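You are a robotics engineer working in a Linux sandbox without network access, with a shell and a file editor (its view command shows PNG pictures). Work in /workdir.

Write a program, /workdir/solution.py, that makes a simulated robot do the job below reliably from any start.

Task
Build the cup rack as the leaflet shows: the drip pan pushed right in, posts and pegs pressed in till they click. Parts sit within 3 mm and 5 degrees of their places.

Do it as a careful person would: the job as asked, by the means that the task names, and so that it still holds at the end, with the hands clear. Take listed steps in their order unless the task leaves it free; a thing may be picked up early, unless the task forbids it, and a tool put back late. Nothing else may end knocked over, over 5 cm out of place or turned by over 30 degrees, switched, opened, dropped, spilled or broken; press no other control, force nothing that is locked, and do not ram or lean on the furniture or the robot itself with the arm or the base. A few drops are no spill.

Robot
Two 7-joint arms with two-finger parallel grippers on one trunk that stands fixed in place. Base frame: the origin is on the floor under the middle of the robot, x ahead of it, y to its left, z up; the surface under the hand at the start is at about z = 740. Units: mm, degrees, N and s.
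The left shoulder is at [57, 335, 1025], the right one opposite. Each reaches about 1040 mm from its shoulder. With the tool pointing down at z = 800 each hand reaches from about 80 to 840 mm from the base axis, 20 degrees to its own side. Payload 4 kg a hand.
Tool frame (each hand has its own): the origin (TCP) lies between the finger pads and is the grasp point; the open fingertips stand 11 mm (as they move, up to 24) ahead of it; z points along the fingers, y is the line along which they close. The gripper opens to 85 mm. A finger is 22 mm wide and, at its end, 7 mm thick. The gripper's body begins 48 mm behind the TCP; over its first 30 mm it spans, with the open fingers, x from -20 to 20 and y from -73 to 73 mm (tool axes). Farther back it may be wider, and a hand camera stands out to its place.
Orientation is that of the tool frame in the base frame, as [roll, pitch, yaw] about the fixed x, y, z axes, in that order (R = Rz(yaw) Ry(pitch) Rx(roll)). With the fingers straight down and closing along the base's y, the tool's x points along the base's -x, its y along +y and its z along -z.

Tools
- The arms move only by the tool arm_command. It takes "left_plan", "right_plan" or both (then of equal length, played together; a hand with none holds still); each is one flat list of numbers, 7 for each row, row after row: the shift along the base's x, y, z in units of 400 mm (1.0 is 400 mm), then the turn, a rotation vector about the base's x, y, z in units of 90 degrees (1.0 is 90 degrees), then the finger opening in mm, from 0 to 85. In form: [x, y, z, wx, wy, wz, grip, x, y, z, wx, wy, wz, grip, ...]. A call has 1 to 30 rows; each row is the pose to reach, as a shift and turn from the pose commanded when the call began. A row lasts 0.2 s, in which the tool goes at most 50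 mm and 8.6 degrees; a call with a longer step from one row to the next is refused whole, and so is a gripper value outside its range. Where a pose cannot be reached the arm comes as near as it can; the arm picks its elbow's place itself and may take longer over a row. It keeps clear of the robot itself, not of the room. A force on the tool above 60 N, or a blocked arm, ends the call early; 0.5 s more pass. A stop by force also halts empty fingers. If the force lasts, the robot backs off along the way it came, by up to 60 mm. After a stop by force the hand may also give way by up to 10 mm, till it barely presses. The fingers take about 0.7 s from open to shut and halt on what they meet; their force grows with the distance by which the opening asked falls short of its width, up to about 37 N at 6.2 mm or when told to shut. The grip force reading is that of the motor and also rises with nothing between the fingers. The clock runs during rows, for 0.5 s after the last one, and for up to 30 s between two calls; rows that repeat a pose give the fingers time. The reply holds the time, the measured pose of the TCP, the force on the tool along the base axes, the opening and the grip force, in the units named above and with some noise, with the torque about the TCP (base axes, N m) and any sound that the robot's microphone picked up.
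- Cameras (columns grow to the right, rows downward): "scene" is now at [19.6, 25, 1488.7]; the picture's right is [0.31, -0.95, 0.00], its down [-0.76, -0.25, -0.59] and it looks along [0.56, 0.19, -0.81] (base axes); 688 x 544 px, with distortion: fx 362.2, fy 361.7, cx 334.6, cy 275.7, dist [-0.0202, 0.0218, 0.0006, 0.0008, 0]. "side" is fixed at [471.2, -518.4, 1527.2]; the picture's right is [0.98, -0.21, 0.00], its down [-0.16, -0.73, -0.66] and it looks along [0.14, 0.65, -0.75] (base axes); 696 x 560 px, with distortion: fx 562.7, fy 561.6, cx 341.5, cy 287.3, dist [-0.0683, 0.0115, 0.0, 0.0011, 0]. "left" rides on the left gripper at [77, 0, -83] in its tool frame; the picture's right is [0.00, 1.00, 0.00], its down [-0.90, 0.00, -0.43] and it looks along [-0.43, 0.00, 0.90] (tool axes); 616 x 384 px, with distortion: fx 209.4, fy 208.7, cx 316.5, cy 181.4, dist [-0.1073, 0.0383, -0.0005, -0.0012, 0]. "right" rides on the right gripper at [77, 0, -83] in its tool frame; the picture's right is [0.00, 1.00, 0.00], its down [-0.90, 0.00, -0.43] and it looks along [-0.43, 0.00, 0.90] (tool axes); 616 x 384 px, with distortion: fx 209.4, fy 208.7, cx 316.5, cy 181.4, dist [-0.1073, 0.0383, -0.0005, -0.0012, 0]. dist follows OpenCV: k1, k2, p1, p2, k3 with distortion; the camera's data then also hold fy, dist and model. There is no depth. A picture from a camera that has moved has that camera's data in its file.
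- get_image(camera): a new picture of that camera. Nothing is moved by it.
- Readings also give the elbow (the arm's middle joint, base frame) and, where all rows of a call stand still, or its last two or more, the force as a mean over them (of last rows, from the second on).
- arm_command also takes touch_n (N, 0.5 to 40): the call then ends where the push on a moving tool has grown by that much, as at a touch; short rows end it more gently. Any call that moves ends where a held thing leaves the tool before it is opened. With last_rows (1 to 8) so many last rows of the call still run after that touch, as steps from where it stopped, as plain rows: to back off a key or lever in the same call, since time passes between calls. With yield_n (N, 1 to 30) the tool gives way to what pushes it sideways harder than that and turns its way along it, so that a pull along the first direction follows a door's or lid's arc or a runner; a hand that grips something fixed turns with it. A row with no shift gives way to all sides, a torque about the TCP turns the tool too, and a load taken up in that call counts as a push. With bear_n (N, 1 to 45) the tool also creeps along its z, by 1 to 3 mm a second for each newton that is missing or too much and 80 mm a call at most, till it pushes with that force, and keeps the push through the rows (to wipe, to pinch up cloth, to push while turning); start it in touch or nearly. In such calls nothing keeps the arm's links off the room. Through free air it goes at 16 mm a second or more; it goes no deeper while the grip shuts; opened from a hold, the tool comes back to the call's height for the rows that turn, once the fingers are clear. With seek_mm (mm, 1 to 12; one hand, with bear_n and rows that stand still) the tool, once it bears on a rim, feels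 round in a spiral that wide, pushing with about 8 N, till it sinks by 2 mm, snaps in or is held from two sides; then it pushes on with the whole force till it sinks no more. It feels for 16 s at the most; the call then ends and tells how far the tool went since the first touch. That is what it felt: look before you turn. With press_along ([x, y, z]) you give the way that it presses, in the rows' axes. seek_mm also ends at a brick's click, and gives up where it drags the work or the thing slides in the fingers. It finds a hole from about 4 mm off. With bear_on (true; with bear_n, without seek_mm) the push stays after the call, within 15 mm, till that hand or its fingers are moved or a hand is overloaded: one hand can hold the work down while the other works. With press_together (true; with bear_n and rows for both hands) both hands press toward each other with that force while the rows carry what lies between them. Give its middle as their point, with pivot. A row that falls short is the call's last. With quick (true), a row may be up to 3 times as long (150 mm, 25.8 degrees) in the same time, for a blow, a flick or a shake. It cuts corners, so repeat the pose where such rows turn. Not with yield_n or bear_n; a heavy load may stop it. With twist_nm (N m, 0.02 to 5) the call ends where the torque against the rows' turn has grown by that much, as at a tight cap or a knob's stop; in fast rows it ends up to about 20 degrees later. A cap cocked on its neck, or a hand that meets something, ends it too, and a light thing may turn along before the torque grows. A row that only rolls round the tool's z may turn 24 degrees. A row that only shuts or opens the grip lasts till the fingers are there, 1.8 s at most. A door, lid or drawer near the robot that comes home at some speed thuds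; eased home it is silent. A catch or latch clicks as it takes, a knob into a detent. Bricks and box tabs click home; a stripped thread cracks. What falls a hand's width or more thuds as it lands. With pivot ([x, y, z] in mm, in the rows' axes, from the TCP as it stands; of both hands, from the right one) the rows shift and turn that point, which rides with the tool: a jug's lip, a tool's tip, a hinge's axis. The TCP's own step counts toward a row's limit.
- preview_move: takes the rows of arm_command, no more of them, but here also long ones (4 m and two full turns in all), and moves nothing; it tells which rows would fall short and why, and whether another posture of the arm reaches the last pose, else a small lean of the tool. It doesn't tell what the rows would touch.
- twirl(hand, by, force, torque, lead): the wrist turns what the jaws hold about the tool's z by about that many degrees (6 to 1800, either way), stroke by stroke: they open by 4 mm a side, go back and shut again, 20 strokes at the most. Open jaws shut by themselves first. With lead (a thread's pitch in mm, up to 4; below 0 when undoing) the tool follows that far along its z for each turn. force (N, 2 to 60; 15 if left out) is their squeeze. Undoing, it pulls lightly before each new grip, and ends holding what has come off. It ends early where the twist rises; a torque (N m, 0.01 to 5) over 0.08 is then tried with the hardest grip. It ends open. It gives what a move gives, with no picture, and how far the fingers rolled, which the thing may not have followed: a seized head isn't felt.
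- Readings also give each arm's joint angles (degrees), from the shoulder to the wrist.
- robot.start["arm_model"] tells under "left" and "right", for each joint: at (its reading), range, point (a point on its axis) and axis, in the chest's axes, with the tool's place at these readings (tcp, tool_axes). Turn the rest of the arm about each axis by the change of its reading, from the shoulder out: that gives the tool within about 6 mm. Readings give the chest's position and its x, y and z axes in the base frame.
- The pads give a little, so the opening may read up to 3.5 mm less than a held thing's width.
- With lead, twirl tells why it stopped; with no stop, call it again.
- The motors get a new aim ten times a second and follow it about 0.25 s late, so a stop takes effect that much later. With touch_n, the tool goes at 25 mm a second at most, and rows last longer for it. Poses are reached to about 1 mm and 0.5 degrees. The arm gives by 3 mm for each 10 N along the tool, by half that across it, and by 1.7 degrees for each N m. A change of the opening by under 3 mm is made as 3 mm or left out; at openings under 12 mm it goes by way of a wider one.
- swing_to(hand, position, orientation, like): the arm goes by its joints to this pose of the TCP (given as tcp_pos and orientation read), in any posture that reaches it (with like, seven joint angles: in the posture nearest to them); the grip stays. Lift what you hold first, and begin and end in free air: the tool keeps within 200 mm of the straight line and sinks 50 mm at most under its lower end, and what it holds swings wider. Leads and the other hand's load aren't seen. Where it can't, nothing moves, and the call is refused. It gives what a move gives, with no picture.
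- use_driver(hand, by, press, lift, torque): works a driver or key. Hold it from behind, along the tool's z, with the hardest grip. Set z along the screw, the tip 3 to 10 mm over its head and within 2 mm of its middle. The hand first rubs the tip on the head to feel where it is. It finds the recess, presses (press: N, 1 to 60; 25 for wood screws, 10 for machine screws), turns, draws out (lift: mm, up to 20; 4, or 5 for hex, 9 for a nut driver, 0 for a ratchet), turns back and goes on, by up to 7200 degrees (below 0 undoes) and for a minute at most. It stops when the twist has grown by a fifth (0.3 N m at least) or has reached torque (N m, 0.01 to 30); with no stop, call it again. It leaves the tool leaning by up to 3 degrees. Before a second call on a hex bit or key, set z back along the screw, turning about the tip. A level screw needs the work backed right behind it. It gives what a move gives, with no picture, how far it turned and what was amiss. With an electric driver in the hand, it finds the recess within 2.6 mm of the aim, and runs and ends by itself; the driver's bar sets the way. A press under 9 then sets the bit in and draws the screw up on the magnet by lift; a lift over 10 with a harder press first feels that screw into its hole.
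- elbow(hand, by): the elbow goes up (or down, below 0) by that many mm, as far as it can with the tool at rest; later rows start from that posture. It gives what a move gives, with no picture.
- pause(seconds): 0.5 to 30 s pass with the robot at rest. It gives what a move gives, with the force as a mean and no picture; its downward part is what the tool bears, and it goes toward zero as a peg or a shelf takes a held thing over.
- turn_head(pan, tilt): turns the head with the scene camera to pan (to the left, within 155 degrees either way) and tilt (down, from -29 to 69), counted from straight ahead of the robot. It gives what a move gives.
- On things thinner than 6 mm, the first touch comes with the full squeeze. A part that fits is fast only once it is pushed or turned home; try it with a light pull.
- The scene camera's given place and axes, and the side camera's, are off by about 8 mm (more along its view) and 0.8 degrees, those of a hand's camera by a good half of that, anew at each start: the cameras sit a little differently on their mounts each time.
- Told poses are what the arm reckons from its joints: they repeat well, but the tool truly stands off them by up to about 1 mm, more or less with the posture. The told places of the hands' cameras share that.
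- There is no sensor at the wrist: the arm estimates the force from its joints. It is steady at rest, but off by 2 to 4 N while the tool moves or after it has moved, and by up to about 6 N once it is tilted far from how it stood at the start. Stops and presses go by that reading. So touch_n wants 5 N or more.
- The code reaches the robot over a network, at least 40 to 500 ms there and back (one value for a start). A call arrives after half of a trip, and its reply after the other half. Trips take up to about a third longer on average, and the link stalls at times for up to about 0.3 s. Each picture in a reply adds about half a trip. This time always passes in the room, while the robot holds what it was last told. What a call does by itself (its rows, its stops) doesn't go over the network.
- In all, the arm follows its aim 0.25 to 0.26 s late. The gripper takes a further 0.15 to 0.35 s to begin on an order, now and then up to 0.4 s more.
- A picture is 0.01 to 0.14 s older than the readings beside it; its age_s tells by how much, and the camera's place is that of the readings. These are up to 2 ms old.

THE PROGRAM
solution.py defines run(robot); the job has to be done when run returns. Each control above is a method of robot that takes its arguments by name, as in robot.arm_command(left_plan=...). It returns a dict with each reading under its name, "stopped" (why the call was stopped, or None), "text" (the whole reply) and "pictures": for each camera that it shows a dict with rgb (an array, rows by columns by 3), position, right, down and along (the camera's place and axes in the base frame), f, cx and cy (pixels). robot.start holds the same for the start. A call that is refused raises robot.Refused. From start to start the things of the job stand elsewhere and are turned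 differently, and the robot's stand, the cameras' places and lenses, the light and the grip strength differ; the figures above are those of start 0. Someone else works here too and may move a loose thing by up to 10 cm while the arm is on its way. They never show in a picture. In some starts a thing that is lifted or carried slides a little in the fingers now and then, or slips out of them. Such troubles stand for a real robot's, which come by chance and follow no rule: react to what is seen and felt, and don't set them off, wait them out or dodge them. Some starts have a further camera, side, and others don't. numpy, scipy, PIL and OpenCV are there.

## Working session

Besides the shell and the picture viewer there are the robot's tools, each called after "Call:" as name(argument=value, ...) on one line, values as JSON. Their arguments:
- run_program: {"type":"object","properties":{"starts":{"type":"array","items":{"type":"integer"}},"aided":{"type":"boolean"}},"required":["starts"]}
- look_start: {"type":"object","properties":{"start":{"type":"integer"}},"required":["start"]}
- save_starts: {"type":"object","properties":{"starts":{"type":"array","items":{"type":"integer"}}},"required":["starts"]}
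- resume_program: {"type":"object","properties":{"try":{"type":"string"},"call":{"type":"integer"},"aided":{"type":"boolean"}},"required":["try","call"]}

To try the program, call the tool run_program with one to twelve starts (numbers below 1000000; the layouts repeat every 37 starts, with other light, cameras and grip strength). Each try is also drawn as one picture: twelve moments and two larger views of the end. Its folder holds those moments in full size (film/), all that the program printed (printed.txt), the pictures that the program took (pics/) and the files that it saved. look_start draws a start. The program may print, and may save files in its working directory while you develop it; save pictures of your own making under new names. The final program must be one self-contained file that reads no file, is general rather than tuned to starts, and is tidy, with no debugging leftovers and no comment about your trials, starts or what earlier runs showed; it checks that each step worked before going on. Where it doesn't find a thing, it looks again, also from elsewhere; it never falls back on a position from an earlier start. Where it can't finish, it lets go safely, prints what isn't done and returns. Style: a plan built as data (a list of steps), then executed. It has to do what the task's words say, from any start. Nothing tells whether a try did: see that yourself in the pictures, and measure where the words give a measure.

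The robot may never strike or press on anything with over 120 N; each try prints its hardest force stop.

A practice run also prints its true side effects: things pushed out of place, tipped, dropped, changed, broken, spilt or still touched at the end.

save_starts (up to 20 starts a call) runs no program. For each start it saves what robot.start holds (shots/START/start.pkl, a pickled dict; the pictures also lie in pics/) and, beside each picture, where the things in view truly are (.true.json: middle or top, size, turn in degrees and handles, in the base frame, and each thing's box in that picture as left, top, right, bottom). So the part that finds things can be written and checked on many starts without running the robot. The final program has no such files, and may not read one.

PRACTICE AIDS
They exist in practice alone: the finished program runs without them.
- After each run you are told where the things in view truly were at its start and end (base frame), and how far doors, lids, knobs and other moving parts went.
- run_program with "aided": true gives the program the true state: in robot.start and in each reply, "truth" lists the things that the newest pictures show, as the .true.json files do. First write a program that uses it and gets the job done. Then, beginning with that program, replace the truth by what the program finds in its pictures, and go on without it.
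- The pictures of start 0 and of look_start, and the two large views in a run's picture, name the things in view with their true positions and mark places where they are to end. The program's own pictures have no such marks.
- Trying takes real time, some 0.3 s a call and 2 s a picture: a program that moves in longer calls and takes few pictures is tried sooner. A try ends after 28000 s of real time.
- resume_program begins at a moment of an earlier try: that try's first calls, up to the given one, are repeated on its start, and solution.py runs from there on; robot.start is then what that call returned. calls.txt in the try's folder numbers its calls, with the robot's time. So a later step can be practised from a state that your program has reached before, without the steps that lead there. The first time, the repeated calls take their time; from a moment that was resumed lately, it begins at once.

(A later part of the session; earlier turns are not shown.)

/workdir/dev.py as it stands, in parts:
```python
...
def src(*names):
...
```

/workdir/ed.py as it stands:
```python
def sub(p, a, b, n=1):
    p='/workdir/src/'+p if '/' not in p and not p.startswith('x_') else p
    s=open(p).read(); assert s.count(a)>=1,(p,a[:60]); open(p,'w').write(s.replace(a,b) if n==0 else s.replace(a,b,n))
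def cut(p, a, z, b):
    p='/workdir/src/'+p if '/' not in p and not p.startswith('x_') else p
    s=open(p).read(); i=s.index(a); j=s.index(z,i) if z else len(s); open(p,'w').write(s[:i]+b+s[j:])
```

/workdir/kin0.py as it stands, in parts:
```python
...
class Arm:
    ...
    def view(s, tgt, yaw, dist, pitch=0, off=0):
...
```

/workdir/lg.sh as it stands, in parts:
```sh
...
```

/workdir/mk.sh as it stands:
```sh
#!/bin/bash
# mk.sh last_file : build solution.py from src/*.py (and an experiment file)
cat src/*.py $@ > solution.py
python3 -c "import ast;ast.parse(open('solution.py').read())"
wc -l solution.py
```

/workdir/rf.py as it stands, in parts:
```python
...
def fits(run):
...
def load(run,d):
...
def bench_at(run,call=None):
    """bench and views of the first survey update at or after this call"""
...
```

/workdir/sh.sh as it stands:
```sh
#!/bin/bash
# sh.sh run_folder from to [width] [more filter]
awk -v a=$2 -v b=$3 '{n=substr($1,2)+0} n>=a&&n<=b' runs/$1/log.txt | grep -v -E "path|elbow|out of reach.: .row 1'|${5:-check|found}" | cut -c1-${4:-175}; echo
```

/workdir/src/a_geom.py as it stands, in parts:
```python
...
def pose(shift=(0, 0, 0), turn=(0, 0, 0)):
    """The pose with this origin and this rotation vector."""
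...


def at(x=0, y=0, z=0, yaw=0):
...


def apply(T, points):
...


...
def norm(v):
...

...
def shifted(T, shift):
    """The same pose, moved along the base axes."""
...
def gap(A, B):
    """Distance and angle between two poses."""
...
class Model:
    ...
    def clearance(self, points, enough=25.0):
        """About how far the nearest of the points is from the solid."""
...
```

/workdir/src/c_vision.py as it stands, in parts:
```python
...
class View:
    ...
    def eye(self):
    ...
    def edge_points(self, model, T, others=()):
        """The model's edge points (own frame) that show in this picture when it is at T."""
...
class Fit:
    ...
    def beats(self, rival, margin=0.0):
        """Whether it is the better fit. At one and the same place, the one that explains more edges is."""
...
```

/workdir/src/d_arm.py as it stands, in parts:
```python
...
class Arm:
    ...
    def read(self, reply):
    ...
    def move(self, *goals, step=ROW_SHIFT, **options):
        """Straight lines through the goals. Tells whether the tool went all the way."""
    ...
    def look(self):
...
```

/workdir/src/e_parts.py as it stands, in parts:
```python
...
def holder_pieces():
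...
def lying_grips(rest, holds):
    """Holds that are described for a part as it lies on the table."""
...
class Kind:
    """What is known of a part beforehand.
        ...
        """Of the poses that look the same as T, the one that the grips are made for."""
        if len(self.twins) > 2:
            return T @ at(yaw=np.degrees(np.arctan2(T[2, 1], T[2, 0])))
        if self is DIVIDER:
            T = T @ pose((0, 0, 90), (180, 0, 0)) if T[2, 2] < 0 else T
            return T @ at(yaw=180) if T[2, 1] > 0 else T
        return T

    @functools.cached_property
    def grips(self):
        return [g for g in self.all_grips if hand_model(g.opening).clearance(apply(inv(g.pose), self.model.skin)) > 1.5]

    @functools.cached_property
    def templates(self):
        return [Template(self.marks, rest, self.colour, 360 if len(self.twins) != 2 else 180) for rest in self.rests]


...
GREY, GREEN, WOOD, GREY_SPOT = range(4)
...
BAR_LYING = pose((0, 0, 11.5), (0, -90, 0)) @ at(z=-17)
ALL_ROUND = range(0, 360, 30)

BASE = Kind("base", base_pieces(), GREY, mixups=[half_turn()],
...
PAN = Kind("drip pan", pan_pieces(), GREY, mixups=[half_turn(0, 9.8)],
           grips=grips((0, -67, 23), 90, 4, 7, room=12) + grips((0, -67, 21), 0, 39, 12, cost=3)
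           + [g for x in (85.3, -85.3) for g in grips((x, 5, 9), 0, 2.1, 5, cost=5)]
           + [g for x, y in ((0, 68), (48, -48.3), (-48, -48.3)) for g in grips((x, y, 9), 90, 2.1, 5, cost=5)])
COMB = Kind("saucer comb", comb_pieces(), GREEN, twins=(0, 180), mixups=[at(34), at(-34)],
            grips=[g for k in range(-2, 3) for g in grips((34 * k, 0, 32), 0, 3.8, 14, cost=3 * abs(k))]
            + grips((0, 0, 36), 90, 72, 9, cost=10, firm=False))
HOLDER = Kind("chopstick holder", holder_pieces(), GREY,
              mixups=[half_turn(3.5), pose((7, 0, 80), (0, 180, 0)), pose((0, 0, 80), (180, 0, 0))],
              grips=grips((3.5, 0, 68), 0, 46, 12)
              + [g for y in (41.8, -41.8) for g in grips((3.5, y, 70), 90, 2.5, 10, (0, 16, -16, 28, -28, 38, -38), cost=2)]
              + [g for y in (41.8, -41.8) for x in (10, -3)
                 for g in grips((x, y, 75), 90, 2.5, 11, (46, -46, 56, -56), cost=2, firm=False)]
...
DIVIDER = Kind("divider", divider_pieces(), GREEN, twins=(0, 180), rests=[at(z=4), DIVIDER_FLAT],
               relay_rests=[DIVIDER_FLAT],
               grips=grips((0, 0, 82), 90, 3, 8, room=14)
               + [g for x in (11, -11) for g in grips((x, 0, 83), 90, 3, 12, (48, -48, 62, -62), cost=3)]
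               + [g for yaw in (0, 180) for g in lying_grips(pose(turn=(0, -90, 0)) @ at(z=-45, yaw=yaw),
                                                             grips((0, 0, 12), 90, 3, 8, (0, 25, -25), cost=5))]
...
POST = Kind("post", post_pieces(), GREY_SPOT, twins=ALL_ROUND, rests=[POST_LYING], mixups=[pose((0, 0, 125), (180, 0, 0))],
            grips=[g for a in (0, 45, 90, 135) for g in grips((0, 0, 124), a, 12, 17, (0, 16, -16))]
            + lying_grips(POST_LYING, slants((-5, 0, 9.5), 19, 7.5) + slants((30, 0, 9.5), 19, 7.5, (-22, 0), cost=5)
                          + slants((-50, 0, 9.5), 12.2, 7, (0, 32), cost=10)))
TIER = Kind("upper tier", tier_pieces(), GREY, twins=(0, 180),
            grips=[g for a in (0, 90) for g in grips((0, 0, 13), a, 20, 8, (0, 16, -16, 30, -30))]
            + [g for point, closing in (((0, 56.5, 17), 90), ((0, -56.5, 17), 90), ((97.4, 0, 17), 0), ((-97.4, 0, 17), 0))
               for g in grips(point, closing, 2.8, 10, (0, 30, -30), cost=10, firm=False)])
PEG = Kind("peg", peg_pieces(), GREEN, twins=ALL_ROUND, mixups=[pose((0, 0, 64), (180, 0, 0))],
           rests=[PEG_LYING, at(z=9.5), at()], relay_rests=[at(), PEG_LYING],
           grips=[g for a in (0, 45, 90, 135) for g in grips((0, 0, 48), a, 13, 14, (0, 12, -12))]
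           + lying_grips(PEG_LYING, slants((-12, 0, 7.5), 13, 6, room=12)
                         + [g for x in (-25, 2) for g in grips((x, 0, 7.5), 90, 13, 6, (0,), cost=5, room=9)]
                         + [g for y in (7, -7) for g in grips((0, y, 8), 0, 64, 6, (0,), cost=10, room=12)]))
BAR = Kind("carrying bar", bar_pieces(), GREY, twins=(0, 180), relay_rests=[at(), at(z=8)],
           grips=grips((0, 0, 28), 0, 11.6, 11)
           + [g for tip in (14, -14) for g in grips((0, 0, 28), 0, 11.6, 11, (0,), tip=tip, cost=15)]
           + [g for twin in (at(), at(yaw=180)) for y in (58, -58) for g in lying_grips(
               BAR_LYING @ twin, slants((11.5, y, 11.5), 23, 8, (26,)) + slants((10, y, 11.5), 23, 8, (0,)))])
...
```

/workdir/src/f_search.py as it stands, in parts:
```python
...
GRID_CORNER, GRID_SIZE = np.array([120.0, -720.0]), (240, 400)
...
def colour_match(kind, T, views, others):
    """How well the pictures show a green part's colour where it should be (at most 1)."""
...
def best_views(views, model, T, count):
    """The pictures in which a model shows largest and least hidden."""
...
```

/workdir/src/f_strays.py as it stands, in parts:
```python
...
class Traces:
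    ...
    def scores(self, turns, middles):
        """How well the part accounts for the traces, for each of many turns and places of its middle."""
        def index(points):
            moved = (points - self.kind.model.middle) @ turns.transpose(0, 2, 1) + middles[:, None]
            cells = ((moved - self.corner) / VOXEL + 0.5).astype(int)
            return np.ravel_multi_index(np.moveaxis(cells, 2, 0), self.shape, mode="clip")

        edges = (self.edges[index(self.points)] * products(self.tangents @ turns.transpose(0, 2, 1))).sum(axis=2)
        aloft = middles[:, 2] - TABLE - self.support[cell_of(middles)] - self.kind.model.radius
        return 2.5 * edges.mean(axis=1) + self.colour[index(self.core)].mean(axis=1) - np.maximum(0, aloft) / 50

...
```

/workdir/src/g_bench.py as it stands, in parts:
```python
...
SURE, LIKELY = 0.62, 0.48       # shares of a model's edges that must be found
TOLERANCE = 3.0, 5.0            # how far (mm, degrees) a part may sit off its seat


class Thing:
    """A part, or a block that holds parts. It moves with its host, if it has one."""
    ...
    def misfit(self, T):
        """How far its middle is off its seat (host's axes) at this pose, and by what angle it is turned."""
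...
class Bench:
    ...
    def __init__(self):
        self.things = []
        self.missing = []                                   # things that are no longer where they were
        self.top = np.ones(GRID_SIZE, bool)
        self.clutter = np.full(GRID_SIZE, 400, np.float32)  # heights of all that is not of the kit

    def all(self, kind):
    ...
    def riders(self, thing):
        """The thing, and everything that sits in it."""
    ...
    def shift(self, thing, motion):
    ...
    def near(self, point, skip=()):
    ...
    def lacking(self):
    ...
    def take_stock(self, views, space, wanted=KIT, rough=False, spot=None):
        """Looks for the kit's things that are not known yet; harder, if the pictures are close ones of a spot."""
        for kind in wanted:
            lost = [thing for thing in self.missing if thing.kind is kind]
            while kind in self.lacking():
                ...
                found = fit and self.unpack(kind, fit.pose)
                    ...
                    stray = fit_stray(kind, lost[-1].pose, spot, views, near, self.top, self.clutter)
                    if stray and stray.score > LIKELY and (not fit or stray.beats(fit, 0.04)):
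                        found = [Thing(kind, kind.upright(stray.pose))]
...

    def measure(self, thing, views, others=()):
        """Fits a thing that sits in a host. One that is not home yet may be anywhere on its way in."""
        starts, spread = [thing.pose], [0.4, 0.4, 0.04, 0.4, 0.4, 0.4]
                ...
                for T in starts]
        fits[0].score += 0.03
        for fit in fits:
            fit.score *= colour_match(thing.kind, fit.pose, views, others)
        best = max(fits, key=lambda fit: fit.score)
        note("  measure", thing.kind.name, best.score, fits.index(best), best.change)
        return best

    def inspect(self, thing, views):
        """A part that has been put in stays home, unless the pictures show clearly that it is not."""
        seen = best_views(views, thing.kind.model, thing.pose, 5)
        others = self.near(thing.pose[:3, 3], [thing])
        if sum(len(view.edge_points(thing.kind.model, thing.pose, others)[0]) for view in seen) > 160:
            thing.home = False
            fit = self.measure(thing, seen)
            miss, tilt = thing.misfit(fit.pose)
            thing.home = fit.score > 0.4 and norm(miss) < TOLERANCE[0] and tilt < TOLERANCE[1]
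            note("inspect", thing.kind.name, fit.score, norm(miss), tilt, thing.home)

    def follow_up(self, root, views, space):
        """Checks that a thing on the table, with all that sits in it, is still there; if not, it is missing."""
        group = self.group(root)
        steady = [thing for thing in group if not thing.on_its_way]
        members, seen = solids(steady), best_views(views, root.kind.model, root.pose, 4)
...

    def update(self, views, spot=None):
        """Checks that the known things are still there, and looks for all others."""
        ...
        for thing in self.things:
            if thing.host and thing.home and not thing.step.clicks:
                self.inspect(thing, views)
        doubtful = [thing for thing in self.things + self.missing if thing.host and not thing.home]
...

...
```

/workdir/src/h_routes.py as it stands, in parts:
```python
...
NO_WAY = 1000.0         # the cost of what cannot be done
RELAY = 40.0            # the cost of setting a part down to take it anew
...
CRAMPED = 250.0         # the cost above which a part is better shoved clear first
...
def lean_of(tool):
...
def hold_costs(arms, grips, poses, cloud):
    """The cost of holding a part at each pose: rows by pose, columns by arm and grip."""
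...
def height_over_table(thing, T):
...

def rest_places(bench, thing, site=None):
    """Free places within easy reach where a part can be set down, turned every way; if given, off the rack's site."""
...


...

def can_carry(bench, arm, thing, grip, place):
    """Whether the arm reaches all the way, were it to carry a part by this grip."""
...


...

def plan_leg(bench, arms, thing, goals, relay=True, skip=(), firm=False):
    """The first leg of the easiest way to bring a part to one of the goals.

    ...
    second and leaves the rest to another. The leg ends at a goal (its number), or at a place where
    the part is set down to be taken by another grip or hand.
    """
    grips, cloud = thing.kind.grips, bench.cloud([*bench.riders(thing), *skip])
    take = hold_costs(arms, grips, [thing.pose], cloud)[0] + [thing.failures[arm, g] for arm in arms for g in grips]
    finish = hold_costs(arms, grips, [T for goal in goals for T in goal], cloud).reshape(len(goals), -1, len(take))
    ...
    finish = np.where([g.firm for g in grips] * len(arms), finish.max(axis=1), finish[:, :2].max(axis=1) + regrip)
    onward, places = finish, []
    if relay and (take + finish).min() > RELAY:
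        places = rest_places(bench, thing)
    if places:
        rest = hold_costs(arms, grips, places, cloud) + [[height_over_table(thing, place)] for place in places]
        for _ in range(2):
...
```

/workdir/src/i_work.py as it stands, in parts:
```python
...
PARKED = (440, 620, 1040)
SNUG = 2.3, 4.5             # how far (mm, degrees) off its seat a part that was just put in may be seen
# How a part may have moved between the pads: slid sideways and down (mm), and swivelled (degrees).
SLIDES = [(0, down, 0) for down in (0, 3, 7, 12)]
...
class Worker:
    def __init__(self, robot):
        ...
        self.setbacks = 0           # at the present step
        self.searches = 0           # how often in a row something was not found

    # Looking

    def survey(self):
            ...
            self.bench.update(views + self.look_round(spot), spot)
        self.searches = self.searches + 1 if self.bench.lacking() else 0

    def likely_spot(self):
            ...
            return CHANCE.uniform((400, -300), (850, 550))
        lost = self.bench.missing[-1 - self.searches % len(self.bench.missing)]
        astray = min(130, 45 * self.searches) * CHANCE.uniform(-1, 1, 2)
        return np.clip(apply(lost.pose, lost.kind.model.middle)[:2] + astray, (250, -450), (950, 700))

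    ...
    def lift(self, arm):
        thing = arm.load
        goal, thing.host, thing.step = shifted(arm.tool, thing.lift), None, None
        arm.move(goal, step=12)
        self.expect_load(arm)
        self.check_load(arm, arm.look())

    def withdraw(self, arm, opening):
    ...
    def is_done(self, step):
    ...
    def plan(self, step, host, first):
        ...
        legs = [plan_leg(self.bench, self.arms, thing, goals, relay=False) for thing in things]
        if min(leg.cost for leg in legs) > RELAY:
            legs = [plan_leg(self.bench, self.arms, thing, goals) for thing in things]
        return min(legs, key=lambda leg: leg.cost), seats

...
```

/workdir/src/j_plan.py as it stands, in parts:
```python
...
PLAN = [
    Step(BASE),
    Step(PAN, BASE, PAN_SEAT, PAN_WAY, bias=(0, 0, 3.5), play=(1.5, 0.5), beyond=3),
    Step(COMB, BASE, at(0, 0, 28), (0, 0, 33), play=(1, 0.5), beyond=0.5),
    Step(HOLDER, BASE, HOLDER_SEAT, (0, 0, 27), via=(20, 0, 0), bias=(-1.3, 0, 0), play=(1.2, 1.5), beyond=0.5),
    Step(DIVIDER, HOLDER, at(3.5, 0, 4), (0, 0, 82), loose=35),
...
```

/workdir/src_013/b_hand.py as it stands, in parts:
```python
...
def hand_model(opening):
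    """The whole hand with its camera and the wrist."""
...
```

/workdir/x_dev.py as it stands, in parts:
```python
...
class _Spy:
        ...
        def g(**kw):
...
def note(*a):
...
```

```bash
cd /workdir; cp -r src src_023; python3 - <<'E'
from ed import *
# inspection
cut('g_bench.py','    def inspect(self, thing, views):','    def follow_up','''    def inspect(self, thing, views):
        """Checks whether a part that has been put in is home. The last verdict stands unless it is clearly wrong."""
        seen = best_views(views, thing.kind.model, thing.pose, 5)
        others = self.near(thing.pose[:3, 3], [thing])
        if sum(len(view.edge_points(thing.kind.model, thing.pose, others)[0]) for view in seen) > 160:
            was_home, thing.home = thing.home, False
            fit = self.measure(thing, seen, favour=0.09 if was_home else 0.03)
            miss, tilt = thing.misfit(fit.pose)
            most, least_score = (TOLERANCE, 0.4) if was_home else (SNUG, SURE)
            thing.home = fit.score > least_score and norm(miss) < most[0] and tilt < most[1]
            note("inspect", thing.kind.name, fit.score, norm(miss), tilt, thing.home)
            if thing.home and not was_home:
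                self.shift(thing, fit.pose @ inv(thing.pose))

''')
sub('g_bench.py','''    def measure(self, thing, views, others=()):
        """Fits a thing that sits in a host. One that is not home yet may be anywhere on its way in."""''','''    def measure(self, thing, views, others=(), favour=0.03):
        """Fits a thing that sits in a host. One that is not home yet may be anywhere on its way in."""''')
sub('g_bench.py','''        fits[0].score += 0.03
        for fit in fits:
            fit.score *= colour_match(thing.kind, fit.pose, views, others)
        best = max(fits, key=lambda fit: fit.score)
''','''        fits[0].score += 0.03
        for fit in fits:
            fit.score *= colour_match(thing.kind, fit.pose, views, others)
        best = max(fits, key=lambda fit: fit.score + favour * (fit is fits[0]))
''')
sub('g_bench.py','favour=0.03):','favour=0.0):')
sub('g_bench.py','favour=0.09 if was_home else 0.03','favour=0.06 * was_home')
sub('g_bench.py','''            if thing.host and thing.home and not thing.step.clicks:
''','''            if spot is None and thing.host and thing.step and not thing.step.clicks:
''')
sub('g_bench.py','''TOLERANCE = 3.0, 5.0            # how far (mm, degrees) a part may sit off its seat
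''','''TOLERANCE = 3.0, 5.0            # how far (mm, degrees) a part may sit off its seat
SNUG = 2.3, 4.5                 # and how far it may be seen off it when it has just been put in
''')
sub('i_work.py','''SNUG = 2.3, 4.5             # how far (mm, degrees) off its seat a part that was just put in may be seen
''','')
# searches live in the bench; the bar for strays sinks with them
sub('i_work.py','''        self.searches = 0           # how often in a row something was not found
''','')
sub('i_work.py','self.searches = self.searches + 1 if self.bench.lacking() else 0','self.bench.searches = self.bench.searches + 1 if self.bench.lacking() else 0')
sub('i_work.py','self.bench.missing[-1 - self.searches % len','self.bench.missing[-1 - self.bench.searches % len')
sub('i_work.py','45 * self.searches','45 * self.bench.searches')
sub('g_bench.py','''        self.top = np.ones(GRID_SIZE, bool)
''','''        self.searches = 0                                   # how often in a row something was not found
        self.top = np.ones(GRID_SIZE, bool)
''')
sub('g_bench.py','''                    if stray and stray.score > LIKELY and (not fit or stray.beats(fit, 0.04)):''','''                    enough = max(0.33, LIKELY - 0.04 * self.searches)
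                    if stray and stray.score > enough and (not fit or stray.beats(fit, 0.04)):''')
# memory
sub('f_strays.py','''        """How well the part accounts for the traces, for each of many turns and places of its middle."""
''','''        """How well the part accounts for the traces, for each of many turns and places of its middle."""
        if len(turns) > 3000:
            return np.concatenate(list(map(self.scores, np.array_split(turns, 10), np.array_split(middles, 10))))

''')
# spare grips
cut('e_parts.py','''    @functools.cached_property
    def grips(self):''','''    @functools.cached_property
    def templates''','''    def clears(self, grip, opening):
        """How far the hand, so wide open, stays from the part."""
        return hand_model(opening).clearance(apply(inv(grip.pose), self.model.skin))

    @functools.cached_property
    def grips(self):
        return [grip for grip in self.all_grips if self.clears(grip, grip.opening) > 1.5]

    @functools.cached_property
    def spare_grips(self):
        """Holds on every piece from every side, for a part that has come to lie in an odd way."""
        holds = []
        for side_up, piece, across in itertools.product(SIDES_UP, self.model.pieces, (0, 1)):
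            corners = apply(side_up, piece.corners)
            size = np.ptp(corners, axis=0).round(1)
            sink, along = min(9, size[2] / 2), np.eye(3)[1 - across] * (size[1 - across] / 2 - 12)
            middle = corners.max(axis=0) - [size[0] / 2, size[1] / 2, sink]
            if 2 < size[across] < 75 and min(size[1 - across], size[2]) > 8:
                for point in [middle] + [middle + along, middle - along] * (size[1 - across] > 40).item():
                    holds += lying_grips(side_up, grips(point, 90 * across, size[across], sink, (0, 24, -24, 45, -45), cost=10))
        return [g for g in holds if self.clears(g, g.opening) > 1.5 and self.clears(g, 2 * (g.width // 2) + 2) > -1]

''')
sub('e_parts.py','''ALL_ROUND = range(0, 360, 30)
''','''HOLDER_LYING = pose((0, 0, 23), (0, 90, 0)) @ at(-3.5, 0, -40)
SIDES_UP = [pose(turn=turn) for turn in ((0, 0, 0), (180, 0, 0), (90, 0, 0), (-90, 0, 0), (0, 90, 0), (0, -90, 0))]
ALL_ROUND = range(0, 360, 30)
''')
E
python3 - <<'E'
from dev import *
import time
G=src('a_geom','b_hand','c_vision','d_arm','e_parts'); globals().update(G)
for k in (BAR,POST,PEG,DIVIDER,HOLDER,COMB,TIER,PAN):
    t=time.time(); print(k.name,len(k.grips),len(k.spare_grips),round(time.time()-t,1))
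print(apply(HOLDER_LYING,HOLDER.model.corners).min(0),apply(HOLDER_LYING,HOLDER.model.corners).max(0))
E
cat dev.py | head -40
```

```text
carrying bar 30 154 0.3
post 44 256 0.3
peg 44 160 0.2
divider 50 80 0.1
chopstick holder 78 28 0.4
saucer comb 60 568 0.6
upper tier 44 251 1.2
drip pan 70 8 0.2
[-4.00000000e+01 -4.30000000e+01 -3.55271368e-15] [40.  43.  53.5]
"""development helpers"""
import json, glob, os, sys, pickle, numpy as np, cv2
def src(*names):
    g = {}
    for n in names: exec(compile(open(f'/workdir/src/{n}.py').read(), n, 'exec'), g)
    return g
def loadpic(f):
    f = f[:-4] if f.endswith('.png') else f
    c = json.load(open(f+'.json'))
    for k in ('position','right','down','along','dist'): c[k]=np.array(c[k],float)
    c['rgb']=cv2.imread(f+'.png')[:,:,::-1].copy()
    return c
def tile(ims, cols):
    h=max(i.shape[0] for i in ims); w=max(i.shape[1] for i in ims)
    rows=(len(ims)+cols-1)//cols
    o=np.zeros((rows*h,cols*w,3),np.uint8)
    for k,i in enumerate(ims): o[k//cols*h:k//cols*h+i.shape[0],k%cols*w:k%cols*w+i.shape[1]]=i
    return o
def overlay(rgb, uvs, size=600, pad=12, label='', flip=True, cols=((0,0,255),(255,0,255),(0,255,255),(255,255,0)), box=None):
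    allp=np.vstack([u for u in uvs if len(u)]) if box is None else np.array(box,float)
    H,W=rgb.shape[:2]
    lo=np.maximum(allp.min(0)-pad,0).astype(int); hi=np.minimum(allp.max(0)+pad,[W,H]).astype(int)
    sc=size/max(hi-lo)
    im=cv2.resize(np.ascontiguousarray(rgb[lo[1]:hi[1],lo[0]:hi[0],::-1]),None,fx=sc,fy=sc,interpolation=cv2.INTER_CUBIC)
    for u,c in zip(uvs,cols):
        for p in u:
            q=((p-lo+0.5)*sc-0.5)*16
            cv2.circle(im,(int(q[0]),int(q[1])),14,c,-1,cv2.LINE_AA,4)
    if flip: im=im[::-1,::-1].copy()
    cv2.putText(im,label,(4,16),0,0.5,(255,255,255),1,cv2.LINE_AA)
    return im
```

```bash
cd /workdir; python3 - <<'E'
from ed import *
sub('e_parts.py','''            if 2 < size[across] < 75 and min(size[1 - across], size[2]) > 8:
                for point in [middle] + [middle + along, middle - along] * (size[1 - across] > 40).item():
''','''            if 2 < size[across] < 75 and size[2] > 8:
                for point in (middle - along, middle, middle + along) if size[1 - across] > 40 else [middle]:
''')
sub('e_parts.py','''HOLDER = Kind("chopstick holder", holder_pieces(), GREY,
''','''HOLDER = Kind("chopstick holder", holder_pieces(), GREY, relay_rests=[at(), HOLDER_LYING],
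''')
sub('e_parts.py','relay_rests=[at(), at(z=8)],','relay_rests=[at(), at(z=8), BAR_LYING],')
sub('h_routes.py','''def plan_leg(bench, arms, thing, goals, relay=True, skip=(), firm=False):
''','''def plan_leg(bench, arms, thing, goals, relay=True, skip=(), firm=False, spare=False):
''')
sub('h_routes.py','''    the part is set down to be taken by another grip or hand.
    """
    grips, cloud = thing.kind.grips, bench.cloud([*bench.riders(thing), *skip])
''','''    the part is set down to be taken by another grip or hand. With spare, the spare grips are tried too.
    """
    grips, cloud = thing.kind.grips, bench.cloud([*bench.riders(thing), *skip])
    if spare:
        costs = hold_costs(arms, thing.kind.spare_grips, [thing.pose], cloud).reshape(len(arms), -1).min(axis=0)
        grips = grips + [thing.kind.spare_grips[k] for k in np.argsort(costs)[:60] if costs[k] < NO_WAY]
''')
sub('h_routes.py','''    onward, places = finish, []
''','''    finish[:, [g not in thing.kind.grips for g in grips] * len(arms)] = NO_WAY
    onward, places = finish, []
''')
sub('h_routes.py','''def can_carry(''','''def way_from_under(bench, thing):
    """The sideways shift that a loose part needs, once it is raised a little, before it can go straight up."""
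    points = np.vstack([apply(T, model.skin) for model, T in bench.near(thing.pose[:3, 3], [thing])] + [np.zeros(3)])

    def room(aside):
        shifts = [*np.linspace((0, 0, 12), aside + (0, 0, 12), 4), *(aside + (0, 0, up) for up in range(25, 150, 12))]
        return min(thing.kind.model.clearance(apply(inv(shifted(thing.pose, shift)), points)) for shift in shifts)

    if room(np.zeros(3)) > -3:
        return np.zeros(3)
    return max((at(yaw=a)[:3, 0] * r for r in (0, 25, 50) for a in range(0, 360, 30)), key=lambda aside: min(5, room(aside)))


def can_carry(''')
sub('i_work.py','''        thing = arm.load
        goal, thing.host, thing.step = shifted(arm.tool, thing.lift), None, None
        arm.move(goal, step=12)
''','''        thing = arm.load
        aside = np.zeros(3) if thing.host else way_from_under(self.bench, thing)
        shifts = [thing.lift / 2, thing.lift / 2 + aside] * bool(aside.any()) + [thing.lift + aside]
        thing.host = thing.step = None
        arm.move(*(shifted(arm.tool, shift) for shift in shifts), step=12)
''')
sub('i_work.py','''        if min(leg.cost for leg in legs) > RELAY:
            legs = [plan_leg(self.bench, self.arms, thing, goals) for thing in things]
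''','''        for spare, limit in ((False, RELAY), (True, CRAMPED)):
            if min(leg.cost for leg in legs) > limit:
                legs = [plan_leg(self.bench, self.arms, thing, goals, spare=spare) for thing in things]
''')
E
cat > x_resume.py <<'E'

# development only: takes up an earlier try's bench
_winit = Worker.__init__
def _winit2(self, robot):
    import pickle
    st = pickle.load(open(f"/workdir/shots/{RES_START}/start.pkl", "rb"))
    now = dict(robot.start); robot.start = st
    _winit(self, robot)
    ths, top, clutter, vs = pickle.load(open(RES_BENCH, "rb"))
    KINDS = {k.name: k for k in globals().values() if isinstance(k, Kind)}
    b = self.bench; b.top, b.clutter = top, clutter
    b.things = [Thing(KINDS[k], T) for k, T, h in ths]
    for t, (k, T, h) in zip(b.things, ths): t.host = b.things[h] if h is not None else None
    for t in b.things:
        for step in PLAN:
            if step.kind is t.kind and not any(u.step is step for u in b.things) and not t.step:
                if step.host is None: t.step, t.home = step, True
                elif t.host and t.host.kind is step.host:
                    for tw in t.kind.twins:
                        g = gap(t.host.pose @ step.seat @ tw, t.pose)
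                        if g[0] < 5 and g[1] < 16:
                            t.step, t.home, t.seat = step, True, step.seat @ tw; t.way_out = t.seat[:3, :3].T @ step.way
    for arm in self.arms:
        arm.read(now)
        num, name, cam, tool, op, wood = [v for v in vs if v[1] == arm.name][0]
        arm.mount_error, arm.wood = inv(arm.mount) @ inv(tool) @ cam, wood
        arm.look()
    b.missing = [Thing(KINDS[k], at(*p)) for k, p in RES_MISSING]
    note("resumed", [s.kind.name for s in PLAN if not self.is_done(s)])
Worker.__init__ = _winit2
RES_START, RES_BENCH, RES_MISSING = 12, "/workdir/runs/023_start12/bench408.pkl", [("carrying bar", (323.8, 282.2, 951, 60))]
E
ls shots/12; ./mk.sh x_dev.py x_resume.py; sed -n 384,389p runs/023_start12/calls.txt
```

```text
pics
start.pkl
2446 solution.py
384 936.2 s arm_command
385 937.7 s arm_command
386 939.5 s arm_command
387 945.9 s arm_command
388 949.2 s arm_command
389 949.6 s get_image
```

```bash
cd /workdir; cat > t50.py <<'E'
from rf import *
import time
G.update({}); 
for n in ('f_strays','h_routes'): exec(compile(open(f'src/{n}.py').read(),n,'exec'),G)
G['note']=lambda *a:None
globals().update(G)
class R: start=pickle.load(open('shots/12/start.pkl','rb'))
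arms=[Arm(R,n) for n in ('left','right')]
b,views=bench_at('023_start12',459)
bar=[t for t in b.all(BAR) if not t.host][0]; tier=b.all(TIER)[0]
print(bar.pose.round(2))
t=time.time(); print(way_from_under(b,bar),time.time()-t)
goals=[[tier.pose@at(-108,0,24+o,y) for o in (21,0,0)] for y in (0,180)]
for spare in (False,True):
    t=time.time(); leg=plan_leg(b,arms,bar,goals,spare=spare)
    print(leg.cost,leg.arm.name,leg.grip.width,leg.grip.pose[:3,3].round(),lean_of(bar.pose@leg.grip.pose),leg.place is not None and (leg.place.round(1),lean_of(leg.place@leg.grip.pose)),time.time()-t)
import resource; print(resource.getrusage(0).ru_maxrss//1000)
E
python3 t50.py
```

```text
[[-3.7000e-01 -1.7000e-01 -9.2000e-01  3.6040e+02]
 [-9.1000e-01 -1.6000e-01  3.9000e-01  2.7079e+02]
 [-2.1000e-01  9.7000e-01 -9.0000e-02  8.6189e+02]
 [ 0.0000e+00  0.0000e+00  0.0000e+00  1.0000e+00]]
[-43.30127019  25.           0.        ] 0.4377007484436035
1000.4312984194224 right 11.6 [ 0. -4. 44.] 111.04022710006191 False 2.7765142917633057
88.3485443546113 left 23.0 [-0. 78.  4.] 22.041406451588305 (array([[ 1.000e+00,  2.000e-01,  1.000e-01,  4.080e+02],
       [ 1.000e-01, -1.000e-01, -1.000e+00, -9.340e+01],
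       [-2.000e-01,  1.000e+00, -1.000e-01,  8.099e+02],
       [ 0.000e+00,  0.000e+00,  0.000e+00,  1.000e+00]]), np.float64(22.041406451588305)) 3.4821741580963135
188
```

```bash
cd /workdir; python3 - <<'E'
from ed import *
sub('h_routes.py','''def rest_places(''','''def shakiness(thing, place):
    """The cost of letting a part go at a place: it may drop a little, or topple if it has been propped up."""
    steady = any(rest[2, :3] @ place[2, :3] > 0.99 for rest in thing.kind.relay_rests)
    return height_over_table(thing, place) + (not steady) * min(120, 4 * height_over_table(thing, thing.pose))


def rest_places(''')
sub('h_routes.py','[[height_over_table(thing, place)] for place in places]','[[shakiness(thing, place)] for place in places]')
E
python3 t50.py; ./mk.sh x_dev.py x_resume.py
```

```text
[[-3.7000e-01 -1.7000e-01 -9.2000e-01  3.6040e+02]
 [-9.1000e-01 -1.6000e-01  3.9000e-01  2.7079e+02]
 [-2.1000e-01  9.7000e-01 -9.0000e-02  8.6189e+02]
 [ 0.0000e+00  0.0000e+00  0.0000e+00  1.0000e+00]]
[-43.30127019  25.           0.        ] 0.4724256992340088
1000.4312984194224 right 11.6 [ 0. -4. 44.] 111.04022710006191 False 2.8646750450134277
328.3485443546113 left 23.0 [-0. 78.  4.] 22.041406451588305 (array([[ 1.000e+00,  2.000e-01,  1.000e-01,  4.080e+02],
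       [ 1.000e-01, -1.000e-01, -1.000e+00, -9.340e+01],
       [-2.000e-01,  1.000e+00, -1.000e-01,  8.099e+02],
       [ 0.000e+00,  0.000e+00,  0.000e+00,  1.000e+00]]), np.float64(22.041406451588305)) 3.7245006561279297
190
2452 solution.py
```

```bash
cd /workdir; python3 - <<'E'
from ed import *
sub('e_parts.py','itertools.product(SIDES_UP, self.model.pieces, (0, 1))','itertools.product(SIDES_UP, [self.model, *self.model.pieces], (0, 1))')
E
python3 t50.py; ./mk.sh x_dev.py x_resume.py
```

```text
[[-3.7000e-01 -1.7000e-01 -9.2000e-01  3.6040e+02]
 [-9.1000e-01 -1.6000e-01  3.9000e-01  2.7079e+02]
 [-2.1000e-01  9.7000e-01 -9.0000e-02  8.6189e+02]
 [ 0.0000e+00  0.0000e+00  0.0000e+00  1.0000e+00]]
[-43.30127019  25.           0.        ] 0.5111978054046631
1000.4312984194224 right 11.6 [ 0. -4. 44.] 111.04022710006191 False 2.7986724376678467
328.3485443546113 left 23.0 [-0. 78.  4.] 22.041406451588305 (array([[ 1.000e+00,  2.000e-01,  1.000e-01,  4.080e+02],
       [ 1.000e-01, -1.000e-01, -1.000e+00, -9.340e+01],
       [-2.000e-01,  1.000e+00, -1.000e-01,  8.099e+02],
       [ 0.000e+00,  0.000e+00,  0.000e+00,  1.000e+00]]), np.float64(22.041406451588305)) 4.643077373504639
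195
2452 solution.py
```

Call:
resume_program(try="023_start12", call=386, aided=true)

```text
start 12: the program ran to its end; ended at 1912 s after 358 calls; force stops 0; side effects: none; picture: runs/024_start12/film.png
truly, at the start (base frame, mm): cup rack base middle [576.0, 195.0, 768.0], turned -14.0 degrees; drip pan middle [724.0, -115.0, 755.0], turned -90.0 degrees; saucer comb middle [833.0, 546.0, 763.0], turned -95.0 degrees; chopstick holder middle [760.0, -250.0, 780.0], turned -94.0 degrees; divider middle [549.0, 46.0, 789.0], turned -107.0 degrees; upper tier middle [539.0, 450.0, 752.0], turned -57.0 degrees; carrying bar middle [749.0, 276.0, 757.0], turned 177.0 degrees; carrying bar middle [752.0, 74.0, 757.0], turned 176.0 degrees; rack post middle [596.0, -88.0, 816.0], turned 94.0 degrees; rack post middle [600.0, -148.0, 816.0], turned 94.0 degrees; rack post middle [603.0, -208.0, 816.0], turned 94.0 degrees; rack post middle [607.0, -267.0, 816.0], turned 94.0 degrees; cup peg middle [480.0, 6.0, 748.0], turned -103.0 degrees; cup peg middle [484.0, -104.0, 748.0], turned 162.0 degrees; cup peg middle [500.0, -206.0, 748.0], turned 179.0 degrees; post block middle [580.0, -179.0, 752.0], turned -86.0 degrees
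truly, at the end (base frame, mm): cup rack base middle [422.0, 231.0, 768.0], turned -28.0 degrees; drip pan middle [415.0, 217.0, 759.0], turned -28.0 degrees; saucer comb middle [423.0, 231.0, 791.0], turned 152.0 degrees; chopstick holder middle [527.0, 174.0, 785.0], turned -28.0 degrees; divider middle [531.0, 172.0, 794.0], turned 152.0 degrees; upper tier middle [423.0, 231.0, 893.0], turned 152.0 degrees; carrying bar middle [518.0, 180.0, 922.0], turned 152.0 degrees; carrying bar middle [355.0, -180.0, 753.0], turned 65.0 degrees; rack post middle [490.0, 129.0, 848.0], turned 151.0 degrees; rack post middle [354.0, 333.0, 848.0], turned 32.0 degrees; rack post middle [299.0, 231.0, 848.0], turned 152.0 degrees; rack post middle [545.0, 231.0, 848.0], turned -149.0 degrees; cup peg middle [370.0, 259.0, 920.0], turned 75.0 degrees; cup peg middle [423.0, 231.0, 919.0], turned -16.0 degrees; cup peg middle [476.0, 203.0, 919.0], turned 74.0 degrees; sealing ring middle [544.0, -495.0, 754.0], turned 90.0 degrees
Not done: carrying bar
```

```bash
cd /workdir; ./lg.sh 024 130; grep -E "stray|found|leg |grip |hold |SETBACK|look round|inspect.*False|end " runs/024_start12/log.txt | cut -c1-150 | head -70
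```

```text
== runs/024_start12

  #38 stray carrying bar 0 0 [398 247 877] [-0 0 1] | 
  #38 X no carrying bar is to be seen | 
  #73 stray carrying bar 0 0 [399 234 884] [-0 -0 0] | 
  #73 X no carrying bar is to be seen | 
  #107 stray carrying bar 0 0 [340 272 854] [0 1 -0] | 
  #107 X no carrying bar is to be seen | 
  #146 stray carrying bar 0 0 [392 231 891] [-0 0 0] | 
  #146 X no carrying bar is to be seen | 
  #179 stray carrying bar 0 0 [342 278 864] [0 -1 -0] | ..
  #189 X fingers do not get hold of the carrying bar | 
  #227 stray carrying bar 0 1 [267 314 752] [0 -0 -0] | .
  #236 ! (left hand): the arm was blocked (upper arm on something outside); {'the left upper arm leant on something, up to 64 N': '' | 
  #236 X left hand does not get to its place | 
  #239 ! None {'hardest press of base, trunk or arm so far': '61 N'} | ^^^^^^^^^^^^^^^^
  #275 stray carrying bar 0 1 [404 -144 753] [-0 -0 -0] | .
  #277 ! None {'hardest press of base, trunk or arm so far': '61 N'} | ^^^^^^^^.^^^^^^^^^^^
  #307 X carrying bar is not where it was | 
  #308 ! None {'hardest press of base, trunk or arm so far': '61 N'} | ^^^^^^^^^^^^^
  #341 stray carrying bar 0 1 [264 -209 753] [-0 -0 -0] | .
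  #343 ! None {'hardest press of base, trunk or arm so far': '61 N'} | ^^^^^^
  #353 ! None {'the left forearm leant on something, up to 35 N': '', 'hardest press of base, trunk or arm so far': '61 N'} | ^
  #355 ! None {'the left forearm leant on something, up to 31 N': '', 'hardest press of base, trunk or arm so far': '61 N'} | 
  #356 X carrying bar is not where it was | 
  #358 ! None {'hardest press of base, trunk or arm so far': '61 N'} | 
#24 979s look round [323.8 282.2] ['carrying bar']
#38 1028s stray carrying bar 0.42 0.36 [398.3 247.7 877.7] [-0.1 0.0 1.0]
#38 1028s SETBACK no carrying bar is to be seen
#62 1086s look round [292.5 319.1] ['carrying bar']
#73 1123s stray carrying bar 0.43 0.34 [399.9 234.5 884.7] [-0.6 -0.2 0.8]
#73 1123s SETBACK no carrying bar is to be seen
#95 1174s look round [331.4 368.2] ['carrying bar']
#107 1215s stray carrying bar 0.35 0.30 [340.7 272.7 854.5] [0.1 1.0 -0.2]
#107 1215s SETBACK no carrying bar is to be seen
#130 1269s look round [368.9 159.5] ['carrying bar']
#146 1322s stray carrying bar 0.30 0.27 [392.3 231.5 891.3] [-0.9 0.1 0.5]
#146 1322s SETBACK no carrying bar is to be seen
#167 1366s look round [350.7 307.6] ['carrying bar']
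#179 1404s stray carrying bar 0.38 0.34 [342.8 278.5 864.7] [0.2 -1.0 -0.1]
#179 1404s found carrying bar None [359.2 275.5 866.5] 80.75 [0.2 -1.0 -0.1]
#179 1404s leg carrying bar 246.34 left [19.4 -65.0 16.8] 55.92 None
#182 1432s leg carrying bar 154.83 left [19.4 -65.0 16.8] 55.92 None
#187 1449s grip 12.00 [-3.4 3.5 1.5] 41.70
#189 1453s SETBACK the fingers do not get hold of the carrying bar
#212 1497s look round [332.5 278.6] ['carrying bar']
#227 1550s stray carrying bar 0.75 1.00 [267.8 314.0 752.1] [0.9 -0.0 -0.4]
#227 1550s found carrying bar 0.49 [257.4 302.8 759.0] 46.82 [0.9 -0.0 -0.4]
#227 1550s leg carrying bar 97.96 left [18.6 -58.0 14.6] 50.40 None
#232 1582s grip 22.10 [0.9 0.3 -1.3] 42.30
#234 1583s hold carrying bar 0.37 42 0.59 [1.0 0.3 -4.3] [-0.1 1.1 0.3] 22.10
#236 1598s SETBACK the left hand does not get to its place
#237 1598s hold carrying bar 0.52 1 0.62 [0.3 0.2 0.2] [-0.3 -2.3 -0.6] 22.10
#264 1647s look round [410.2 -140.1] ['carrying bar']
#275 1685s stray carrying bar 0.73 1.37 [404.8 -144.8 753.8] [-0.9 -0.0 -0.4]
#275 1685s found carrying bar None [417.9 -137.4 761.3] 29.44 [-0.9 -0.0 -0.4]
#275 1685s leg carrying bar 137.57 left [-16.2 58.0 7.0] 26.61 None
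#282 1722s grip 22.10 [-0.5 0.1 1.9] 41.60
#284 1723s hold carrying bar 0.49 2 0.70 [-2.3 -0.0 0.8] [0.4 1.7 0.3] 22.10
#287 1733s hold carrying bar 0.62 0 0.62 [-0.1 0.1 0.1] [-0.0 -0.0 -0.0] 22.10
#291 1740s leg carrying bar 87.63 left [-18.6 -58.0 14.6] 52.61 None
#298 1762s grip 22.80 [0.5 2.0 0.6] 42.30
#300 1763s hold carrying bar 0.40 1 0.53 [0.1 -0.5 -0.6] [0.4 2.1 0.3] 22.80
#303 1776s hold carrying bar 0.57 0 0.57 [-0.1 0.1 0.0] [0.0 0.0 -0.1] 22.80
#307 1782s SETBACK the carrying bar is not where it was
#329 1817s look round [320.0 -200.0] ['carrying bar']
#341 1854s stray carrying bar 0.69 1.36 [264.5 -209.0 753.5] [-0.9 -0.0 -0.4]
#341 1854s found carrying bar None [249.7 -211.7 760.8] -169.10 [-0.9 -0.0 -0.4]
#341 1854s leg carrying bar 97.55 left [-18.6 58.0 14.6] 51.87 None
#348 1886s grip 22.80 [0.0 2.5 -2.8] 41.50
#350 1887s hold carrying bar 0.49 1 0.58 [0.0 0.3 0.1] [-0.1 2.3 -0.1] 22.80
#352 1895s hold carrying bar 0.58 0 0.58 [-0.0 0.1 -0.1] [-0.1 0.0 0.0] 22.80
#356 1903s SETBACK the carrying bar is not where it was
#358 1912s end 2399.68 rss 535 cpu 231.82
```

```bash
cd /workdir; ./sh.sh 024_start12 227 240 260 "check|measure|inspect"; ./sh.sh 024_start12 275 307 170 "check|measure|inspect|hardest|true-est" ; ./sh.sh 024_start12 348 358 230 "check|measure|inspect|true-est"; ls runs/024_start12/film
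```

```text
#227 1550s stray carrying bar 0.75 1.00 [267.8 314.0 752.1] [0.9 -0.0 -0.4]
#227 1550s found carrying bar 0.49 [257.4 302.8 759.0] 46.82 [0.9 -0.0 -0.4]
#227 1550s leg carrying bar 97.96 left [18.6 -58.0 14.6] 50.40 None
#228 1575s travel left [260.7 391.4 808.3] (1.26 0.48) [-33.9 49.8 -1.3 109.1 -10.5 71.3 -6.4]
#229 1575s locate carrying bar 0.55 [-1.8 -3.7 0.0 0.0 0.0 0.7]
#231 1580s lower [-0.2 -0.2 -0.4] [-0.5 0.9 -2.5]
#232 1582s grip 22.10 [0.9 0.3 -1.3] 42.30
#234 1583s hold carrying bar 0.37 42 0.59 [1.0 0.3 -4.3] [-0.1 1.1 0.3] 22.10
#234 1583s       true-est [0.7 1.4 -1.8] tilt 115/113.3 yaw 0.2
#236 1598s travel left [362.9 -242.6 776.0] (25.84 4.95) [21.2 89.2 -65.0 43.8 9.0 76.7 101.3]
#236 1598s SETBACK the left hand does not get to its place
#237 1598s hold carrying bar 0.52 1 0.62 [0.3 0.2 0.2] [-0.3 -2.3 -0.6] 22.10
#237 1598s       true-est [-0.8 -0.1 0.2] tilt 7/5.5 yaw 0.2
#239 1606s   ! None {'hardest press of base, trunk or arm so far': '61 N'}
#239 1606s travel left [443.6 -188.1 784.1] (0.39 0.31) [74.6 62.8 23.5 59.1 4.3 61.4 85.3]
#240 1609s   ! stopped in row 6 (left hand): touch {'hardest press of base, trunk or arm so far': '61 N'}
#240 1609s lower [0.0 0.2 -1.8] [-0.1 -0.8 2.9]

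#275 1685s stray carrying bar 0.73 1.37 [404.8 -144.8 753.8] [-0.9 -0.0 -0.4]
#275 1685s found carrying bar None [417.9 -137.4 761.3] 29.44 [-0.9 -0.0 -0.4]
#275 1685s leg carrying bar 137.57 left [-16.2 58.0 7.0] 26.61 None
#277 1710s travel right [440.0 -620.0 1040.0] (1.53 0.28) [-30.5 24.0 11.1 77.5 -4.5 79.2 131.7]
#278 1716s travel left [411.2 -207.8 826.3] (0.33 0.33) [86.0 64.7 44.7 56.5 -13.7 68.9 -87.2]
#279 1716s locate carrying bar 0.65 [-0.1 0.2 -0.0 -0.0 -0.0 0.2]
#281 1720s lower [0.1 -1.0 0.9] [-1.7 0.1 3.4]
#282 1722s grip 22.10 [-0.5 0.1 1.9] 41.60
#284 1723s hold carrying bar 0.49 2 0.70 [-2.3 -0.0 0.8] [0.4 1.7 0.3] 22.10
#286 1733s travel left [328.0 -114.0 790.1] (0.26 0.35) [18.3 53.3 -43.3 99.8 18.2 30.4 59.1]
#287 1733s hold carrying bar 0.62 0 0.62 [-0.1 0.1 0.1] [-0.0 -0.0 -0.0] 22.10
#288 1736s lower [-0.4 0.0 -0.2] [-0.6 0.7 3.1]
#291 1740s locate carrying bar 0.70 [-0.4 -1.6 -0.0 0.0 -0.0 -0.4]
#291 1740s leg carrying bar 87.63 left [-18.6 -58.0 14.6] 52.61 None
#294 1754s travel left [457.1 -125.1 807.1] (0.29 0.63) [35.6 62.0 20.0 77.3 -72.8 78.1 -41.9]
#295 1754s locate carrying bar 0.64 [0.8 0.5 0.0 0.0 0.0 1.5]
#297 1760s lower [0.2 -1.1 -0.8] [0.7 2.2 1.5]
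#298 1762s grip 22.80 [0.5 2.0 0.6] 42.30
#300 1763s hold carrying bar 0.40 1 0.53 [0.1 -0.5 -0.6] [0.4 2.1 0.3] 22.80
#302 1776s travel left [306.6 -140.4 779.9] (0.44 0.29) [25.0 71.6 -19.6 71.6 -37.0 73.4 136.0]
#303 1776s hold carrying bar 0.57 0 0.57 [-0.1 0.1 0.0] [0.0 0.0 -0.1] 22.80
#304 1779s lower [0.1 -0.1 -0.1] [0.1 0.2 -2.3]
#307 1782s shoved 0.17 [-8.3 0.7 0.0]
#307 1782s locate carrying bar 0.17 [-2.3 0.7 -0.0 0.0 0.0 2.0]
#307 1782s SETBACK the carrying bar is not where it was

#348 1886s   ! None {'hardest press of base, trunk or arm so far': '61 N'}
#348 1886s grip 22.80 [0.0 2.5 -2.8] 41.50
#349 1887s   ! None {'hardest press of base, trunk or arm so far': '61 N'}
#350 1887s hold carrying bar 0.49 1 0.58 [0.0 0.3 0.1] [-0.1 2.3 -0.1] 22.80
#351 1895s   ! None {'hardest press of base, trunk or arm so far': '61 N'}
#351 1895s travel left [439.6 -123.4 779.2] (0.42 0.37) [-1.3 79.1 -48.9 78.7 -16.6 46.0 115.1]
#352 1895s hold carrying bar 0.58 0 0.58 [-0.0 0.1 -0.1] [-0.1 0.0 0.0] 22.80
#353 1899s   ! None {'the left forearm leant on something, up to 35 N': '', 'hardest press of base, trunk or arm so far': '61 N'}
#353 1899s lower [-6.4 3.3 -11.6] [-2.0 1.5 -2.6]
#354 1901s   ! None {'the left forearm leant on something, up to 35 N': '', 'hardest press of base, trunk or arm so far': '61 N'}
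#355 1903s   ! None {'the left forearm leant on something, up to 31 N': '', 'hardest press of base, trunk or arm so far': '61 N'}
#356 1903s locate carrying bar 0.05 [-1.1 -0.0 -0.0 -0.0 -0.0 2.0]
#356 1903s SETBACK the carrying bar is not where it was
#358 1912s   ! None {'hardest press of base, trunk or arm so far': '61 N'}
#358 1912s travel left [440.0 620.0 1040.0] (0.73 0.57) [-28.1 24.2 15.0 77.2 -6.4 79.9 133.2]
#358 1912s end 2399.68 rss 535 cpu 231.82

00_0s.png
01_66s.png
02_130s.png
03_188s.png
04_309s.png
05_438s.png
06_682s.png
07_938s.png
08_1170s.png
09_1379s.png
10_1706s.png
11_1912s.png
```

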